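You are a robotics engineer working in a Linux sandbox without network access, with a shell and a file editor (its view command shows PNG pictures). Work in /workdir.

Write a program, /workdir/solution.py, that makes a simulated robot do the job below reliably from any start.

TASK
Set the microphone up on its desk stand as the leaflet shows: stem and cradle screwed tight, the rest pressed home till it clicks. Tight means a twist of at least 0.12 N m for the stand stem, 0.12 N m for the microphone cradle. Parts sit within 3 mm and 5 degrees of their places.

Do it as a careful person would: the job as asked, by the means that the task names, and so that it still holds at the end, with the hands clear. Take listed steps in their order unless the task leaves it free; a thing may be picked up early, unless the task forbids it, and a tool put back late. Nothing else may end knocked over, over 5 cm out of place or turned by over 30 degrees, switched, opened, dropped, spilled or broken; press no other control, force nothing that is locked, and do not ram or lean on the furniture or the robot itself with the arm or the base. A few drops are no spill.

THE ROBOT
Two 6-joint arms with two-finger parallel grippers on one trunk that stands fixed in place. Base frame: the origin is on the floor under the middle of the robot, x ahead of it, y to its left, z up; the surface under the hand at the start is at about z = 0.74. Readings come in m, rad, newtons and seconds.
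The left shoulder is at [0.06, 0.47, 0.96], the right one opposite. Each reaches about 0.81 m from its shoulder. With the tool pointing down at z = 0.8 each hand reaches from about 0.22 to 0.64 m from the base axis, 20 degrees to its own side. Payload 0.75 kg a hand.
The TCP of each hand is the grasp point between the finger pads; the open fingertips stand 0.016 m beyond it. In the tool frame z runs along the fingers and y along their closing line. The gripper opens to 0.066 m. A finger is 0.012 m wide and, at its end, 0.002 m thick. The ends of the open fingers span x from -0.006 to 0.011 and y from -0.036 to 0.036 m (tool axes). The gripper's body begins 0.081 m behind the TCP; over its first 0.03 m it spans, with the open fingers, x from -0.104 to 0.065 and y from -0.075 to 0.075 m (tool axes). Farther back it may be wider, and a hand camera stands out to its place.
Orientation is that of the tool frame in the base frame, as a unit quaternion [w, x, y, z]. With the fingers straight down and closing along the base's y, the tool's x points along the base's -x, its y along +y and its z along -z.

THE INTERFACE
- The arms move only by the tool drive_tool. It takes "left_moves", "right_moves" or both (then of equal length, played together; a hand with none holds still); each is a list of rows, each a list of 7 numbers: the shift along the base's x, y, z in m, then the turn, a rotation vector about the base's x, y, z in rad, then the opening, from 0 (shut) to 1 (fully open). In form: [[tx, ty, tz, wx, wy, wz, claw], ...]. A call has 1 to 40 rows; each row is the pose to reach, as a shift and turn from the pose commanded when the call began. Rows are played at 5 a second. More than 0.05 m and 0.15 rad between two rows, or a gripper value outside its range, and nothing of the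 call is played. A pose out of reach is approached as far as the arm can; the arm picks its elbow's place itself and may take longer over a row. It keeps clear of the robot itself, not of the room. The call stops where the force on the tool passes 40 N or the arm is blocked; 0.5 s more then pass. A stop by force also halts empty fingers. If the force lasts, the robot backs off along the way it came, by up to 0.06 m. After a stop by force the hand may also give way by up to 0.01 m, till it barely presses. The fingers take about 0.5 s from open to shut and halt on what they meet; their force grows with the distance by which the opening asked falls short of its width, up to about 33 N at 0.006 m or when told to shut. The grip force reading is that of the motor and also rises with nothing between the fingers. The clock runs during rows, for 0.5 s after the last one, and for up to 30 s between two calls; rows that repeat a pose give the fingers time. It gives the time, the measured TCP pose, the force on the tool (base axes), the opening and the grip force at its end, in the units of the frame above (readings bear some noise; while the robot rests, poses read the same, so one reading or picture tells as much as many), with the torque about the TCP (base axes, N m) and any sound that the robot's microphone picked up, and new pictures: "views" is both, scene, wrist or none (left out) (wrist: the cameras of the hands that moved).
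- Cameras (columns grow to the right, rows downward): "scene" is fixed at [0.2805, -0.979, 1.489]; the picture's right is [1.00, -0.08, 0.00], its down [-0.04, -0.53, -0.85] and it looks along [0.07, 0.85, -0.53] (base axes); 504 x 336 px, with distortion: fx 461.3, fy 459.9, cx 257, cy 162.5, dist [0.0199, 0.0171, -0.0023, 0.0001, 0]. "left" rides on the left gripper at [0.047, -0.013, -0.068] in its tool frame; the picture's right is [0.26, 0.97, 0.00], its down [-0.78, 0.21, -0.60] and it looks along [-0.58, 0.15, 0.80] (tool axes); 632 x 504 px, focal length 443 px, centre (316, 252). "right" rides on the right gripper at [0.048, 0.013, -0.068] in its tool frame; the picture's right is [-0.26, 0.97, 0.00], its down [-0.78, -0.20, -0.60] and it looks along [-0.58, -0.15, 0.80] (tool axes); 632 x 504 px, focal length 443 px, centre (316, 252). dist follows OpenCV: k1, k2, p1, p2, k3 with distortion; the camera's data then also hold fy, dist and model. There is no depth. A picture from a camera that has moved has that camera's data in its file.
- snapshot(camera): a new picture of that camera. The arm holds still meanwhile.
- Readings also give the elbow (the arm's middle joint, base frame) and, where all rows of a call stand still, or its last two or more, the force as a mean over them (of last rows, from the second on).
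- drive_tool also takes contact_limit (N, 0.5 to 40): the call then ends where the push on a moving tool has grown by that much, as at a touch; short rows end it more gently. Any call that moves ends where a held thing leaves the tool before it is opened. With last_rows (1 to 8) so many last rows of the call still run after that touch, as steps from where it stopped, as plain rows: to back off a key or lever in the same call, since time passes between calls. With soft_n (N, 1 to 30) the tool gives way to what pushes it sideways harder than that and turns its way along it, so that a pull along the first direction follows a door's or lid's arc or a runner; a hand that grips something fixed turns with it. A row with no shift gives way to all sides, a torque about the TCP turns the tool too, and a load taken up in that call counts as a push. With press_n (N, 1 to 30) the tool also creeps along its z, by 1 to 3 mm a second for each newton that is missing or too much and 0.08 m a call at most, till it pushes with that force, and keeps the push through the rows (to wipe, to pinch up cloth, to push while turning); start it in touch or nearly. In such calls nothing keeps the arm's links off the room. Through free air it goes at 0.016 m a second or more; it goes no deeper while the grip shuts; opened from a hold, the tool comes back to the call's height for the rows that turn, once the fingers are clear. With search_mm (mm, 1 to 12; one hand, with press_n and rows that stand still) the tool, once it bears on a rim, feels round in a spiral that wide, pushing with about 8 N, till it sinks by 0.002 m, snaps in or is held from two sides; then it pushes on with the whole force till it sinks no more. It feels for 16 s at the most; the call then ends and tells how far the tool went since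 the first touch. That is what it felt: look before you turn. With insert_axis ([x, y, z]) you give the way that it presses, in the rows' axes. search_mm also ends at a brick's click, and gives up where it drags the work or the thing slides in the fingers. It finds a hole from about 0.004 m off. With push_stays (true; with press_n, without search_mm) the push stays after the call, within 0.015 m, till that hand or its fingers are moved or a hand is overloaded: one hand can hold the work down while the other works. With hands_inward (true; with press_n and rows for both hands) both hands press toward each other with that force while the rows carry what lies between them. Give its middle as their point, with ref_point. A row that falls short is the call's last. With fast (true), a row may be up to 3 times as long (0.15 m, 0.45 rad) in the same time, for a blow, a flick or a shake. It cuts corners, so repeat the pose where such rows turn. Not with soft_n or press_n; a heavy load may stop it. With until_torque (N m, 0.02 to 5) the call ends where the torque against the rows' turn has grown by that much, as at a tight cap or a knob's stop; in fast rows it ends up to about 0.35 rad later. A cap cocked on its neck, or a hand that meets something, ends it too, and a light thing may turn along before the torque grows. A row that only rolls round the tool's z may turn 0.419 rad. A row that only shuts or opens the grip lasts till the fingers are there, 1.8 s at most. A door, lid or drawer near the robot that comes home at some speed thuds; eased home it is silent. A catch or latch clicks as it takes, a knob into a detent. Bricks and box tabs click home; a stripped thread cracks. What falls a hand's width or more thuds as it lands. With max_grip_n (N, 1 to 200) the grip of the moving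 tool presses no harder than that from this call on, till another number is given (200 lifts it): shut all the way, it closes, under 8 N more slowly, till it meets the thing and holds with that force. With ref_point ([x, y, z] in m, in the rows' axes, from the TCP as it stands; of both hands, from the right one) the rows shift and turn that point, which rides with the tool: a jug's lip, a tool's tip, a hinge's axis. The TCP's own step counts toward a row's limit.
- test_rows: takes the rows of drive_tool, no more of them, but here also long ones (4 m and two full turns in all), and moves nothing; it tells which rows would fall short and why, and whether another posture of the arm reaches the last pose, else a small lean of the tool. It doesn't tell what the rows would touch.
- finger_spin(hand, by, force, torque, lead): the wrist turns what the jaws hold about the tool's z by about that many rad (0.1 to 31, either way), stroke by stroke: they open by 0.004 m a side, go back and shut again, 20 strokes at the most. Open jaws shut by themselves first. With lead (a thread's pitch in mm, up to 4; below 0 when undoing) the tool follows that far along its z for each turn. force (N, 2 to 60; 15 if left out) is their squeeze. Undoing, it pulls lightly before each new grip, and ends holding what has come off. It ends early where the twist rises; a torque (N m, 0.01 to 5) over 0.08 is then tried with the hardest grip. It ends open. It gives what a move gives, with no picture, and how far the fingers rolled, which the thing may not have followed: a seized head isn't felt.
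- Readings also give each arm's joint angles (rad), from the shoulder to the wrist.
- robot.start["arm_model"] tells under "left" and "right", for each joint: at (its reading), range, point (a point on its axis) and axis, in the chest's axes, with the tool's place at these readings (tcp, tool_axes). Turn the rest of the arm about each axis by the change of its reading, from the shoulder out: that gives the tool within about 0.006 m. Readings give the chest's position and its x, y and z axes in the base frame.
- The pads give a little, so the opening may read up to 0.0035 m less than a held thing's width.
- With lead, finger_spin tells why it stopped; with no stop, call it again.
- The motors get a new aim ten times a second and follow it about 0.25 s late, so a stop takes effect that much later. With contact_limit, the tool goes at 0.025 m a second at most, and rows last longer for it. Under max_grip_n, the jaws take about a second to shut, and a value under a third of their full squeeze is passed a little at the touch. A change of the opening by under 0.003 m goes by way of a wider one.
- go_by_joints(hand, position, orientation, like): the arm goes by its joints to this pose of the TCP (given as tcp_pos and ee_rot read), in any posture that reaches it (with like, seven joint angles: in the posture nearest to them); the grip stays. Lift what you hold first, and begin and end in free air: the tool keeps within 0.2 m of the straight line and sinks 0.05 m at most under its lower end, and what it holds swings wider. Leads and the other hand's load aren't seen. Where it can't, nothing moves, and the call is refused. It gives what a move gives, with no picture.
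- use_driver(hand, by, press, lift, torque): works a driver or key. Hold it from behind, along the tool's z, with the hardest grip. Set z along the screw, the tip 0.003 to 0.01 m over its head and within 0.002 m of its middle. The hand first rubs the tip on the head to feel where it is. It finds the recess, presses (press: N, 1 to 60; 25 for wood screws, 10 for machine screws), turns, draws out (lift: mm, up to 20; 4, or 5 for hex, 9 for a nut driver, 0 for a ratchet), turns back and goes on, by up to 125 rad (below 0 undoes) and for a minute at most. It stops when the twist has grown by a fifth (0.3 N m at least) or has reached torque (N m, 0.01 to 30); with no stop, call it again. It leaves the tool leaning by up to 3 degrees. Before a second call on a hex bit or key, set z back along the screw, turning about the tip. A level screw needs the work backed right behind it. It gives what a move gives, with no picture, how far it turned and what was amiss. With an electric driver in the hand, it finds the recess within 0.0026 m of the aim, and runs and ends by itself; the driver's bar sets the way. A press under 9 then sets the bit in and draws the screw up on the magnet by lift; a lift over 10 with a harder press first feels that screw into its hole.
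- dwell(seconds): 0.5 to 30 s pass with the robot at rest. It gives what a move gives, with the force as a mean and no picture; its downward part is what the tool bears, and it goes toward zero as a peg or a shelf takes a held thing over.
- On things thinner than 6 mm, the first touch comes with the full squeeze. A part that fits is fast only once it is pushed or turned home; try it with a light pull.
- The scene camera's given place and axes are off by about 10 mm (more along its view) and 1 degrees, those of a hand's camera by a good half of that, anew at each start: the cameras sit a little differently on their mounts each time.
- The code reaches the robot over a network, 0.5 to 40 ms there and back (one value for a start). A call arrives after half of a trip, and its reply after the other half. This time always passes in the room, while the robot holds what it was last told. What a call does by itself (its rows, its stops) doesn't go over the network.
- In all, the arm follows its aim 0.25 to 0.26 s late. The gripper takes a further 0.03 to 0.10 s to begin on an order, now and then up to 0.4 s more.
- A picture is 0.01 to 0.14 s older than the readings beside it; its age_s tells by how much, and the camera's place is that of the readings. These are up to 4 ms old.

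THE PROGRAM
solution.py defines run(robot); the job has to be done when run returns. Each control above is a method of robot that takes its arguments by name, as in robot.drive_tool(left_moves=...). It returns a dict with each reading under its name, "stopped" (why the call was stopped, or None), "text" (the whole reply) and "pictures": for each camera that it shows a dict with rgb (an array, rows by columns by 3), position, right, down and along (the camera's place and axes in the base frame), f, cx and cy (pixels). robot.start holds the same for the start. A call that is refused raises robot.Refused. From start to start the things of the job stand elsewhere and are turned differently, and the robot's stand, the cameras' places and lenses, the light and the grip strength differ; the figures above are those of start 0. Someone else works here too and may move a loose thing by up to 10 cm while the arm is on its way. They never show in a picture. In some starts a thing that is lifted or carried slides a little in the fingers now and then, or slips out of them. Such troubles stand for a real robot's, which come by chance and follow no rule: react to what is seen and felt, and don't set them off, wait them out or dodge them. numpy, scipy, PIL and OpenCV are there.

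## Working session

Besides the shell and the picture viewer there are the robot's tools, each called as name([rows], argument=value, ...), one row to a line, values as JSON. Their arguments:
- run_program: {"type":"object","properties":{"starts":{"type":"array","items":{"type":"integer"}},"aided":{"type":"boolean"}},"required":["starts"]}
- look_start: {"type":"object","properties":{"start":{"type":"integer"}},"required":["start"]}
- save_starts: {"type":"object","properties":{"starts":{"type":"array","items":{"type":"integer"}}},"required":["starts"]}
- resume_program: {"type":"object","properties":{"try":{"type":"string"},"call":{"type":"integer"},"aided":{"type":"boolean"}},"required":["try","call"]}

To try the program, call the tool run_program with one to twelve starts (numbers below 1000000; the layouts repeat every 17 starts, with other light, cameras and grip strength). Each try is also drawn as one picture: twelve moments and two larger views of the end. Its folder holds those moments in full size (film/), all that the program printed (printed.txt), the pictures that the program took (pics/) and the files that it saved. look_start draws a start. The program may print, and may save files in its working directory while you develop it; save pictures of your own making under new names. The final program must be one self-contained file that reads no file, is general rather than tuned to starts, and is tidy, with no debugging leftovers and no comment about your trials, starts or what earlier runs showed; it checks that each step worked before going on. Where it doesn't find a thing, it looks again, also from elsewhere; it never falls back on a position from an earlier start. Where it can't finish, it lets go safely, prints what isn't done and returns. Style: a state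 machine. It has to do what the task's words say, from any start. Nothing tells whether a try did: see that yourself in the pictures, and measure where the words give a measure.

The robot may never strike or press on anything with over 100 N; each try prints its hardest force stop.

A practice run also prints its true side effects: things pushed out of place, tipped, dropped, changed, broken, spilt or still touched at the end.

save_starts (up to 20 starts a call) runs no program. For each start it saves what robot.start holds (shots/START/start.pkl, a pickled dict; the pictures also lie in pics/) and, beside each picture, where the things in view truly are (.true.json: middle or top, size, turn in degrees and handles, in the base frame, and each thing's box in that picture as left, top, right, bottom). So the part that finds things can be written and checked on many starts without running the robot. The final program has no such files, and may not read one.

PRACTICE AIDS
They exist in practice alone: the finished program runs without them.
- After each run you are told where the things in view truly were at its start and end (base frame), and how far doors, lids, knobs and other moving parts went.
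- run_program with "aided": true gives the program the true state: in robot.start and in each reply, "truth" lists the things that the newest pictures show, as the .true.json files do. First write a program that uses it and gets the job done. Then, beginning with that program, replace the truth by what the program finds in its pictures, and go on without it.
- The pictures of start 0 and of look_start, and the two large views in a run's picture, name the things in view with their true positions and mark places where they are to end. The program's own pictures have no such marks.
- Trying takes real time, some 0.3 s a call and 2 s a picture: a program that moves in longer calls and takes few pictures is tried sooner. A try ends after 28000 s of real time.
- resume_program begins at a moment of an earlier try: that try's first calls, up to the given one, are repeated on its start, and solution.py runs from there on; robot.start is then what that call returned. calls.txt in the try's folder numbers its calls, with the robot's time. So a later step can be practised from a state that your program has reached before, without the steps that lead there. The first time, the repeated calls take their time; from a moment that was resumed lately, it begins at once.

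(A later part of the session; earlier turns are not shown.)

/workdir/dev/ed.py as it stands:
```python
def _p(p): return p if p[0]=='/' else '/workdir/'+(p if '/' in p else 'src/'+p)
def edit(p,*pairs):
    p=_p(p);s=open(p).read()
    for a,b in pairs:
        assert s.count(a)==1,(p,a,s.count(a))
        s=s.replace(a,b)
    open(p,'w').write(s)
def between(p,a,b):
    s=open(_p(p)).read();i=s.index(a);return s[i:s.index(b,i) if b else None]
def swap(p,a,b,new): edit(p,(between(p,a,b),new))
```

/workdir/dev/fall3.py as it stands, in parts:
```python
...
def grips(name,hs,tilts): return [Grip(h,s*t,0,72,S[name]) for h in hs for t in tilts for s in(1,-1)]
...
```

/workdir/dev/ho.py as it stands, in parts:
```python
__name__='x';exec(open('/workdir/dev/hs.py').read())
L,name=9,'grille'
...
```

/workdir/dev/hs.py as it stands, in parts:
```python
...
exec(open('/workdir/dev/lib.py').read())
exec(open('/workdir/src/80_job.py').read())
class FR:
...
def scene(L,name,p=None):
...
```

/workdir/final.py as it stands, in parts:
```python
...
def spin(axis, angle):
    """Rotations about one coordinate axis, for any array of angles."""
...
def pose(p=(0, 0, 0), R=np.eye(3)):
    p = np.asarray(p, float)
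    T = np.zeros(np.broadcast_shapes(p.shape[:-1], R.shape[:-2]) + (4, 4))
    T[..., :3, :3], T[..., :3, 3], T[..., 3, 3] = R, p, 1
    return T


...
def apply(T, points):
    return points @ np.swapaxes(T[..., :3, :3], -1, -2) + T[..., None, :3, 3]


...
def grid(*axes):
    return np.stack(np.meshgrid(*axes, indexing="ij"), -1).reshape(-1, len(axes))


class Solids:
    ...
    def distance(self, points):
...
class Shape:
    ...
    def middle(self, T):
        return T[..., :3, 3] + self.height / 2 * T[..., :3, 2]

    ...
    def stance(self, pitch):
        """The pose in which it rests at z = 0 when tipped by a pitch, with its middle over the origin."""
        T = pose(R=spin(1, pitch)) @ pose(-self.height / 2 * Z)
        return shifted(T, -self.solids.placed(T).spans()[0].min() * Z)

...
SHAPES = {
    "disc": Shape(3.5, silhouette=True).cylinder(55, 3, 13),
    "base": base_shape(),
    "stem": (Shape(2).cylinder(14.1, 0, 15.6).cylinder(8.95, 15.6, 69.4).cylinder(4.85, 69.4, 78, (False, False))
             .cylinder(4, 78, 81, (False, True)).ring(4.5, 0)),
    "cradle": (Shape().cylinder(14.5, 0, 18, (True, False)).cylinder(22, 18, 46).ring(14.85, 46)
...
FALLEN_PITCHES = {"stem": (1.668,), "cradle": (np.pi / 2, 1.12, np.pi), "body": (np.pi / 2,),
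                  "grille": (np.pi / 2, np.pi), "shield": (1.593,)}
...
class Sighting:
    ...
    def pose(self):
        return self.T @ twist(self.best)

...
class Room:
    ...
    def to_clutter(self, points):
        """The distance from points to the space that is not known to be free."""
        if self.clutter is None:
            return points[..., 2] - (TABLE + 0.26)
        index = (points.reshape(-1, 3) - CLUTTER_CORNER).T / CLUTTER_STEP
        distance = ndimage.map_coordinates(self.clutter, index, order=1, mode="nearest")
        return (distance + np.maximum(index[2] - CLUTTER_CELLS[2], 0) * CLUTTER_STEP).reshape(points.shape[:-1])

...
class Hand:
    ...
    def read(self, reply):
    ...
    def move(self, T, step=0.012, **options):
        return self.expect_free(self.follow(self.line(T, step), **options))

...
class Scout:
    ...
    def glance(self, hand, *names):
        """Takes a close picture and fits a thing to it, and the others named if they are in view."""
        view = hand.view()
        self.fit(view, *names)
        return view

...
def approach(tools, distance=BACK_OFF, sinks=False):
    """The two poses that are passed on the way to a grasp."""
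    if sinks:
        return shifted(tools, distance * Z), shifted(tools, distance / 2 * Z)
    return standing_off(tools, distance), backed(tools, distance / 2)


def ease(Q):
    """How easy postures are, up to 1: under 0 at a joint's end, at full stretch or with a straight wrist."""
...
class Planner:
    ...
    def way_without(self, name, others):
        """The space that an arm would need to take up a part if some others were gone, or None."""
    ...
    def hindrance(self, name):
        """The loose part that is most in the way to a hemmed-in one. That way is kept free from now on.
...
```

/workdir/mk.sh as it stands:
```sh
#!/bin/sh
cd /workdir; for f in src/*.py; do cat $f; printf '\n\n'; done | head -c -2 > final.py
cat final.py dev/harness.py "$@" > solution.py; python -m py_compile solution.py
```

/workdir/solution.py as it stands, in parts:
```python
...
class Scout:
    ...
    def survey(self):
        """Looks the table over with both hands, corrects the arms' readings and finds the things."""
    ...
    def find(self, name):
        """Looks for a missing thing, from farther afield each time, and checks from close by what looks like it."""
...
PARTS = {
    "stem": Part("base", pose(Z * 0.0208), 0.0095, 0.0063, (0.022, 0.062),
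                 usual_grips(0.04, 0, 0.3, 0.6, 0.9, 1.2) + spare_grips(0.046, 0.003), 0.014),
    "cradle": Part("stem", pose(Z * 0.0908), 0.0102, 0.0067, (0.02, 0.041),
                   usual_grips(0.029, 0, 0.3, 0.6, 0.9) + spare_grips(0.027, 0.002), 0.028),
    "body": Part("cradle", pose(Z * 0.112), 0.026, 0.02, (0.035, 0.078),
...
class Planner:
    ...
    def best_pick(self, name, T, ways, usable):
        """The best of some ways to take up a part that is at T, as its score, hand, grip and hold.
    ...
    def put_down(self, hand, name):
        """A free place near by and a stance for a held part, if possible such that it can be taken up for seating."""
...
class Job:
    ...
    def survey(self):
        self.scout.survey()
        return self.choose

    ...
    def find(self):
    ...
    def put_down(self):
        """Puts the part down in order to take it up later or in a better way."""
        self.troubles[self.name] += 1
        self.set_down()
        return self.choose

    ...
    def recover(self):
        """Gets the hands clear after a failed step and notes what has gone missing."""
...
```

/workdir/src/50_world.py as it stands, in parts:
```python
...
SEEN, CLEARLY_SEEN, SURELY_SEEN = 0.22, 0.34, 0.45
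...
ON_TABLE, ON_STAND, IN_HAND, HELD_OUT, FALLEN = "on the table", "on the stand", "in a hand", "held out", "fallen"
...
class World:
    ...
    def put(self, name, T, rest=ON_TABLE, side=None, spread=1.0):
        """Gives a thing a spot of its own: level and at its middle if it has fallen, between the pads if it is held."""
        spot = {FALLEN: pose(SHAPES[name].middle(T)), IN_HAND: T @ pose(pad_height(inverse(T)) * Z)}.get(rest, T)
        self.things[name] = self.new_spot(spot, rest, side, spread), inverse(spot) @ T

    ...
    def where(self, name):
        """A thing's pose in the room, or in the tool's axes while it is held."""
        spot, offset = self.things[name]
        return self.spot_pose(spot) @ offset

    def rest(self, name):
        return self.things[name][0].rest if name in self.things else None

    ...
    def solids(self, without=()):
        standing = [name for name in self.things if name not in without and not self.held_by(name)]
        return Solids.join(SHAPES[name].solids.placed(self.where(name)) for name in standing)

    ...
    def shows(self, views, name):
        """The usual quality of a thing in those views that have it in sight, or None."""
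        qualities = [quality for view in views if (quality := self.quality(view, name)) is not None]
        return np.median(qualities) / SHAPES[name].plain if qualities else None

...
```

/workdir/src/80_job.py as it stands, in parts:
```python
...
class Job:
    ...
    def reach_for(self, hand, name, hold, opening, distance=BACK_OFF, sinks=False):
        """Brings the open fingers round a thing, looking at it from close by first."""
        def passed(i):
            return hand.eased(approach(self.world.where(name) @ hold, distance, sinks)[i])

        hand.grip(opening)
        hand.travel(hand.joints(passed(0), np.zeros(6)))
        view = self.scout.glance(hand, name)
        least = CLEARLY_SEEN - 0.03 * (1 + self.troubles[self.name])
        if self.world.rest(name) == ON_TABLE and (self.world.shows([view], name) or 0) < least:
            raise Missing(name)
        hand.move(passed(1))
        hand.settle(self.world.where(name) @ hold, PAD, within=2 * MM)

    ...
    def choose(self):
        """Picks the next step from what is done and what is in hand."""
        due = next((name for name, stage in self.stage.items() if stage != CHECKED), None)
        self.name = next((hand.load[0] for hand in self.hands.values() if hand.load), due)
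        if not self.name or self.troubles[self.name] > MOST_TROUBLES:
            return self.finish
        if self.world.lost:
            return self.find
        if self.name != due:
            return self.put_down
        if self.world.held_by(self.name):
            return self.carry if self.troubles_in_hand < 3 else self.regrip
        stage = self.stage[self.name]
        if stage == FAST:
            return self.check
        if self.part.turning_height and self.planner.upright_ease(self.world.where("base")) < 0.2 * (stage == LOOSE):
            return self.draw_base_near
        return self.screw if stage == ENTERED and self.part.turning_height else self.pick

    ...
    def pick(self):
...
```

View /tmp/m.png

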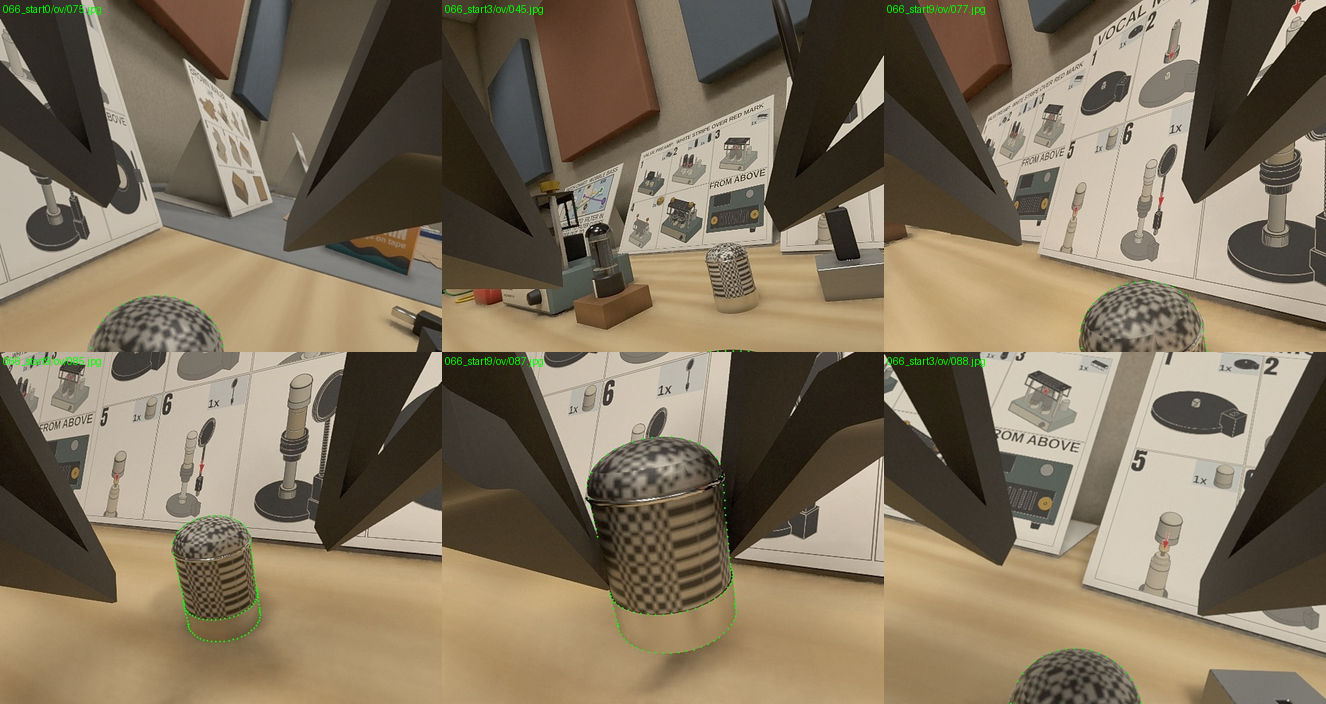

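```bash
cd /workdir; grep -n "def quality" -A16 src/50_world.py; cat > /tmp/e3.py <<'EOF'
exec(open('/workdir/dev/ed.py').read())
edit('80_job.py',
("""        view = self.scout.glance(hand, name)
        least = CLEARLY_SEEN - 0.03 * (1 + self.troubles[self.name])
        if self.world.rest(name) == ON_TABLE and (self.world.shows([view], name) or 0) < least:
""","""        if sinks:
            hand.move(passed(1))
        view = self.scout.glance(hand, name)
        least = CLEARLY_SEEN - 0.03 * (1 + self.troubles[self.name])
        if self.world.rest(name) == ON_TABLE and not sinks and (self.world.shows([view], name) or 0) < least:
"""),
("""        if self.name != due:
            return self.put_down
""","""        if self.name != due:
            return self.regrip if self.troubles_in_hand else self.put_down
"""))
EOF
python /tmp/e3.py; awk 'length>120' src/*.py
cat > dev/hp.py <<'EOF'
# lying parts near where they may be dropped
__name__='x';exec(open('/workdir/dev/hs.py').read())
n=bad=aside=sinks=0;t0=time.time()
rng=np.random.default_rng(int(sys.argv[1]))
while time.time()-t0<100:
    L=int(rng.integers(17));name=rng.choice(['stem','cradle','body','grille']);job=scene(L,name);w=job.world
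    a=rng.uniform();p=w.where(name)[:3,3]*a+(1-a)*w.where('base')[:3,3]+rng.normal(size=3)*[.05,.05,0]
    T=pose(p,spin(2,rng.uniform(0,7)))@SHAPES[name].stance(FALLEN_PITCHES[name][0])
    pts=apply(T,grid([0],[0],np.linspace(0,SHAPES[name].height,5)))
    if w.solids([name]).distance(pts).min()<.02 or job.room.to_clutter(pts).min()<.005 or pts[:,0].max()>.66 or pts[:,0].min()<.25: continue
    w.put(name,T,FALLEN);n+=1;way=job.planner.pick(name)
    if way: sinks+=way[1].sinks;continue
    try: job.planner.hindrance(name);aside+=1
    except Trouble:
        bad+=1;print(L,name,(SHAPES[name].middle(T)-w.where('base')[:3,3]).round(3),SHAPES[name].middle(T)[:2].round(2),'yaw %.0f'%np.degrees(np.arctan2(T[1,2],T[0,2])),'without stand:',bool(job.planner.way_without(name,set(w.things)-{name,'base'})),flush=True)
print(n,'cases',sinks,'sinks',aside,'aside',bad,'bad')
EOF
export OMP_NUM_THREADS=1 OPENBLAS_NUM_THREADS=1; (timeout 200 python dev/hp.py 0 > /tmp/o0 2>&1 & timeout 200 python dev/hp.py 1 > /tmp/o1 2>&1; wait); cat /tmp/o0 /tmp/o1
```

```text
232:    def quality(self, view, name):
233-        """How well a thing's edges show in a view about where it is believed to be (None if out of sight)."""
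234-        seen = self.follow(view, name, self.before_camera(view, name), (5, 3), doubt(0.5 * MM, 0.3 * MM, 0.003, 0.01))
235-        return seen.quality if seen and seen.count >= 30 else None
236-
237-    def shows(self, views, name):
238-        """The usual quality of a thing in those views that have it in sight, or None."""
239-        qualities = [quality for view in views if (quality := self.quality(view, name)) is not None]
240-        return np.median(qualities) / SHAPES[name].plain if qualities else None
241-
242-    def likely_poses(self, view, name, swivels):
243-        """Poses before the camera to which a thing's spot may have been shifted, turned or have slid in the fingers.
244-
245-        They come in sets, the likelier first.
246-        """
247-        spot, expected = self.things[name][0], self.before_camera(view, name)
248-        poses = [expected @ pose(SHIFTS[spot.rest])]
14 body [ 0.141 -0.097  0.015] [ 0.63 -0.02] yaw -98 without stand: False
195 cases 0 sinks 5 aside 1 bad
14 body [ 0.105 -0.065  0.015] [0.59 0.01] yaw -178 without stand: True
184 cases 4 sinks 5 aside 1 bad
```

```bash
cd /workdir; cat > dev/z13.py <<'EOF'

def MAIN(job,spy):
    job.survey();P=job.planner;real=P.pick;w=job.world
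    for name,tilts in (('cradle',(1.05,.9,.75)),('grille',(1.05,.9,.75)),('cradle',(.9,.75)),):
        way=None
        for tilt in tilts:
            way=way or P.best_pick(name,w.where(name),[(h,replace(PARTS[name].grips[0],tilt=tilt,sinks=True)) for h in job.hands.values()],P.usable)[1:]
        if not way: print('no way',name);continue
        P.pick=lambda n:way;job.name=name
        try: job.pick();print('picked',name,way[1].tilt,way[0].side,round(way[0].width,4));P.pick=real;job.put_down()
        except Trouble as t: print('TROUBLE',name,way[1].tilt,t);P.pick=real;job.missing=t.missing;job.recover();job.find()
EOF
./mk.sh dev/z13.py; python -c "import ast;ast.parse(open('solution.py').read())"
```

```text
(no output)
```

run_program(starts=[3,6])

```text
start 3: the program ran to its end; ended at 245 s after 139 calls; force stops 0; side effects: none; picture: runs/067_start3/film.png
truly, at the start (base frame, m): stand stem middle [0.464, -0.267, 0.78], turned -80.0 degrees; microphone cradle middle [0.386, -0.007, 0.763], turned 41.0 degrees; microphone body middle [0.394, -0.177, 0.799], turned 175.0 degrees; mesh grille middle [0.548, 0.103, 0.766], turned -54.0 degrees; pop shield middle [0.598, 0.024, 0.869], turned -68.0 degrees; thumb nut middle [0.506, 0.327, 0.892], turned -90.0 degrees; new valve middle [0.5, 0.22, 0.791], turned -90.0 degrees; valve holder middle [0.5, 0.22, 0.751], turned -90.0 degrees; valve guard middle [0.506, 0.395, 0.859], turned -90.0 degrees; preamp gain knob middle [0.463, 0.331, 0.764], turned to -140.0 degrees (shut -140.0, open 140.0); stand base middle [0.49, -0.078, 0.758], turned -90.0 degrees; valve middle [0.506, 0.421, 0.828], turned -90.0 degrees; shield holder middle [0.598, 0.024, 0.752], turned -68.0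 degrees; valve preamp middle [0.53, 0.395, 0.817], turned -90.0 degrees
truly, at the end (base frame, m): stand stem middle [0.464, -0.267, 0.78], turned -80.0 degrees; microphone cradle middle [0.254, -0.065, 0.762], turned -147.0 degrees; microphone body middle [0.394, -0.177, 0.799], turned 175.0 degrees; mesh grille middle [0.51, 0.142, 0.766], turned -24.0 degrees; pop shield middle [0.598, 0.024, 0.869], turned -68.0 degrees; stand base middle [0.49, -0.078, 0.758], turned -90.0 degrees; thumb nut middle [0.506, 0.463, 0.892], turned -90.0 degrees; shield holder middle [0.598, 0.024, 0.752], turned -68.0 degrees; valve guard middle [0.506, 0.395, 0.859], turned -90.0 degrees; thumb nut middle [0.506, 0.327, 0.892], turned -90.0 degrees; valve middle [0.506, 0.421, 0.828], turned -90.0 degrees; milky valve middle [0.506, 0.369, 0.828], turned -90.0 degrees; new valve middle [0.5, 0.22, 0.791], turned -90.0 degrees; valve holder middle [0.5, 0.22, 0.751], turned -90.0 degrees; preamp gain knob middle [0.463, 0.331, 0.764], turned to -140.0 degrees (shut -140.0, open 140.0); valve preamp middle [0.53, 0.395, 0.817], turned -90.0 degrees
truly, parts that move: preamp gain knob turns from -140 (shut) to 140 (open) degrees: -140 at the start, -140 to -140 on the way, -140 at the end; brown mailer left inner wall turns from 90 (shut) to 0 (open) degrees: 0 at the start, 0 to 0 on the way, 0 at the end; brown mailer left wall top turns from 90 (shut) to 0 (open) degrees: 0 at the start, 0 to 0 on the way, 0 at the end; brown mailer left back ear turns from 90 (shut) to 0 (open) degrees: 0 at the start, 0 to 0 on the way, 0 at the end; brown mailer left outer wall turns from 90 (shut) to 0 (open) degrees: -0 at the start, -0 to -0 on the way, -0 at the end; brown mailer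 left lid wing turns from 90 (shut) to 0 (open) degrees: 0 at the start, 0 to 0 on the way, 0 at the end; brown mailer back wall turns from 90 (shut) to 0 (open) degrees: -0 at the start, -0 to -0 on the way, -0 at the end; brown mailer lid turns from 90 (shut) to 0 (open) degrees: -0 at the start, -0 to -0 on the way, -0 at the end
picked cradle 1.05 right 0.0429
picked grille 0.9 left 0.0359
picked cradle 0.9 right 0.0425
139 calls, cpu 47, 330 MB ['not put on', 'not put on', 'not put on', 'not put on', 'not put on']

start 6: the program ran to its end; ended at 224 s after 138 calls; force stops 0; side effects: none; picture: runs/067_start6/film.png
truly, at the start (base frame, m): stand stem middle [0.535, 0.212, 0.78], turned -17.0 degrees; microphone cradle middle [0.588, -0.049, 0.763], turned 168.0 degrees; microphone body middle [0.625, -0.136, 0.799], turned 174.0 degrees; mesh grille middle [0.328, -0.178, 0.766], turned -19.0 degrees; pop shield middle [0.468, 0.143, 0.869], turned -70.0 degrees; thumb nut middle [0.456, 0.513, 0.892], turned -90.0 degrees; stand base middle [0.44, -0.028, 0.758], turned -90.0 degrees; valve guard middle [0.456, 0.445, 0.859], turned -90.0 degrees; valve middle [0.456, 0.471, 0.828], turned -90.0 degrees; scrap tray middle [0.47, 0.625, 0.754], turned -88.0 degrees; cassette album middle [0.435, -0.385, 0.774], turned -22.0 degrees; milky valve middle [0.456, 0.419, 0.828], turned -90.0 degrees; thumb nut middle [0.456, 0.377, 0.892], turned -90.0 degrees; brown mailer left inner wall middle [0.265, -0.423, 0.741], turned to 0.0 degrees (shut 90.0, open 0.0); valve preamp middle [0.48, 0.445, 0.817], turned -90.0 degrees; shield holder middle [0.468, 0.143, 0.752], turned -70.0 degrees
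truly, at the end (base frame, m): stand stem middle [0.535, 0.212, 0.78], turned -17.0 degrees; microphone cradle middle [0.267, -0.012, 0.763], turned -134.0 degrees; microphone body middle [0.625, -0.136, 0.799], turned 174.0 degrees; mesh grille middle [0.369, -0.177, 0.766], turned -22.0 degrees; pop shield middle [0.468, 0.143, 0.869], turned -70.0 degrees; stand base middle [0.44, -0.028, 0.758], turned -90.0 degrees; shield holder middle [0.468, 0.143, 0.752], turned -70.0 degrees; thumb nut middle [0.456, 0.513, 0.892], turned -90.0 degrees; valve guard middle [0.456, 0.445, 0.859], turned -90.0 degrees; thumb nut middle [0.456, 0.377, 0.892], turned -90.0 degrees; valve middle [0.456, 0.471, 0.828], turned -90.0 degrees; milky valve middle [0.456, 0.419, 0.828], turned -90.0 degrees; new valve middle [0.45, 0.27, 0.791], turned -90.0 degrees; valve holder middle [0.45, 0.27, 0.751], turned -90.0 degrees; cassette album middle [0.435, -0.385, 0.774], turned -22.0 degrees; preamp gain knob middle [0.413, 0.381, 0.764], turned to -140.0 degrees (shut -140.0, open 140.0)
truly, parts that move: brown mailer left inner wall turns from 90 (shut) to 0 (open) degrees: 0 at the start, 0 to 0 on the way, 0 at the end; preamp gain knob turns from -140 (shut) to 140 (open) degrees: -140 at the start, -140 to -140 on the way, -140 at the end; brown mailer left lid wing turns from 90 (shut) to 0 (open) degrees: 0 at the start, 0 to 0 on the way, 0 at the end; brown mailer lid turns from 90 (shut) to 0 (open) degrees: -0 at the start, -0 to -0 on the way, -0 at the end; brown mailer tuck flap turns from 90 (shut) to 0 (open) degrees: -0 at the start, -0 to -0 on the way, -0 at the end; brown mailer left back ear turns from 90 (shut) to 0 (open) degrees: 0 at the start, 0 to 0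 on the way, 0 at the end; brown mailer left wall top turns from 90 (shut) to 0 (open) degrees: 0 at the start, 0 to 0 on the way, 0 at the end; brown mailer left outer wall turns from 90 (shut) to 0 (open) degrees: -0 at the start, -0 to -0 on the way, -0 at the end
picked cradle 1.05 right 0.0425
picked grille 0.9 right 0.0354
picked cradle 0.9 right 0.0429
138 calls, cpu 46, 329 MB ['not put on', 'not put on', 'not put on', 'not put on', 'not put on']
```

```bash
cd /workdir; ./mk.sh; cp final.py solution.py; rm -rf bak/src_t; cp -r src bak/src_t; cp final.py bak/final_068.py; awk 'length>120' solution.py; python -m pyflakes solution.py 2>/dev/null | head; diff bak/final_062.py final.py | grep -c '^[<>]'; export OMP_NUM_THREADS=1 OPENBLAS_NUM_THREADS=1; (timeout 100 python dev/fake.py '[1,5,15]' '[0]' > /tmp/o0 2>&1 & timeout 100 python dev/fake.py '[7,10,12]' '[1]' > /tmp/o1 2>&1; wait); cut -c1-220 /tmp/o0 /tmp/o1; tail -5 solution.py
```

```text
119
1 0 OK 532s cpu 9s free 6 at press body ['g', 'press', 'lower'] stroke l 2.9; hand_over shield
5 0 OK 547s cpu 9s free 4 at hand_over shield ['hand_over', 'reach_for', 'move'] stroke r 2.9; stroke r 2.6; hand_over shield
15 0 OK 560s cpu 8s free 6 at press body ['g', 'press', 'lower'] draw_base_near stem; stroke r 2.9; hand_over shield
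7 1 OK 561s cpu 10s free 6 at press body ['g', 'press', 'lower'] moved base [ 0.48 -0.01]; moved cradle [0.5  0.17]; draw_base_near stem; stroke r 2.9; hand_over shield
10 1 OK 530s cpu 10s free 6 at press body ['g', 'press', 'lower'] moved stem [ 0.6  -0.01]; moved grille [0.3  0.02]; stroke r 2.9; hand_over shield
12 1 OK 516s cpu 7s free 6 at press body ['g', 'press', 'lower'] moved base [ 0.44 -0.04]; moved grille [0.36 0.19]; stroke r 2.9
        print("Not done: " + "; ".join(left) + "." if left else "The microphone is set up.")


def run(robot):
    Job(robot).run()
```

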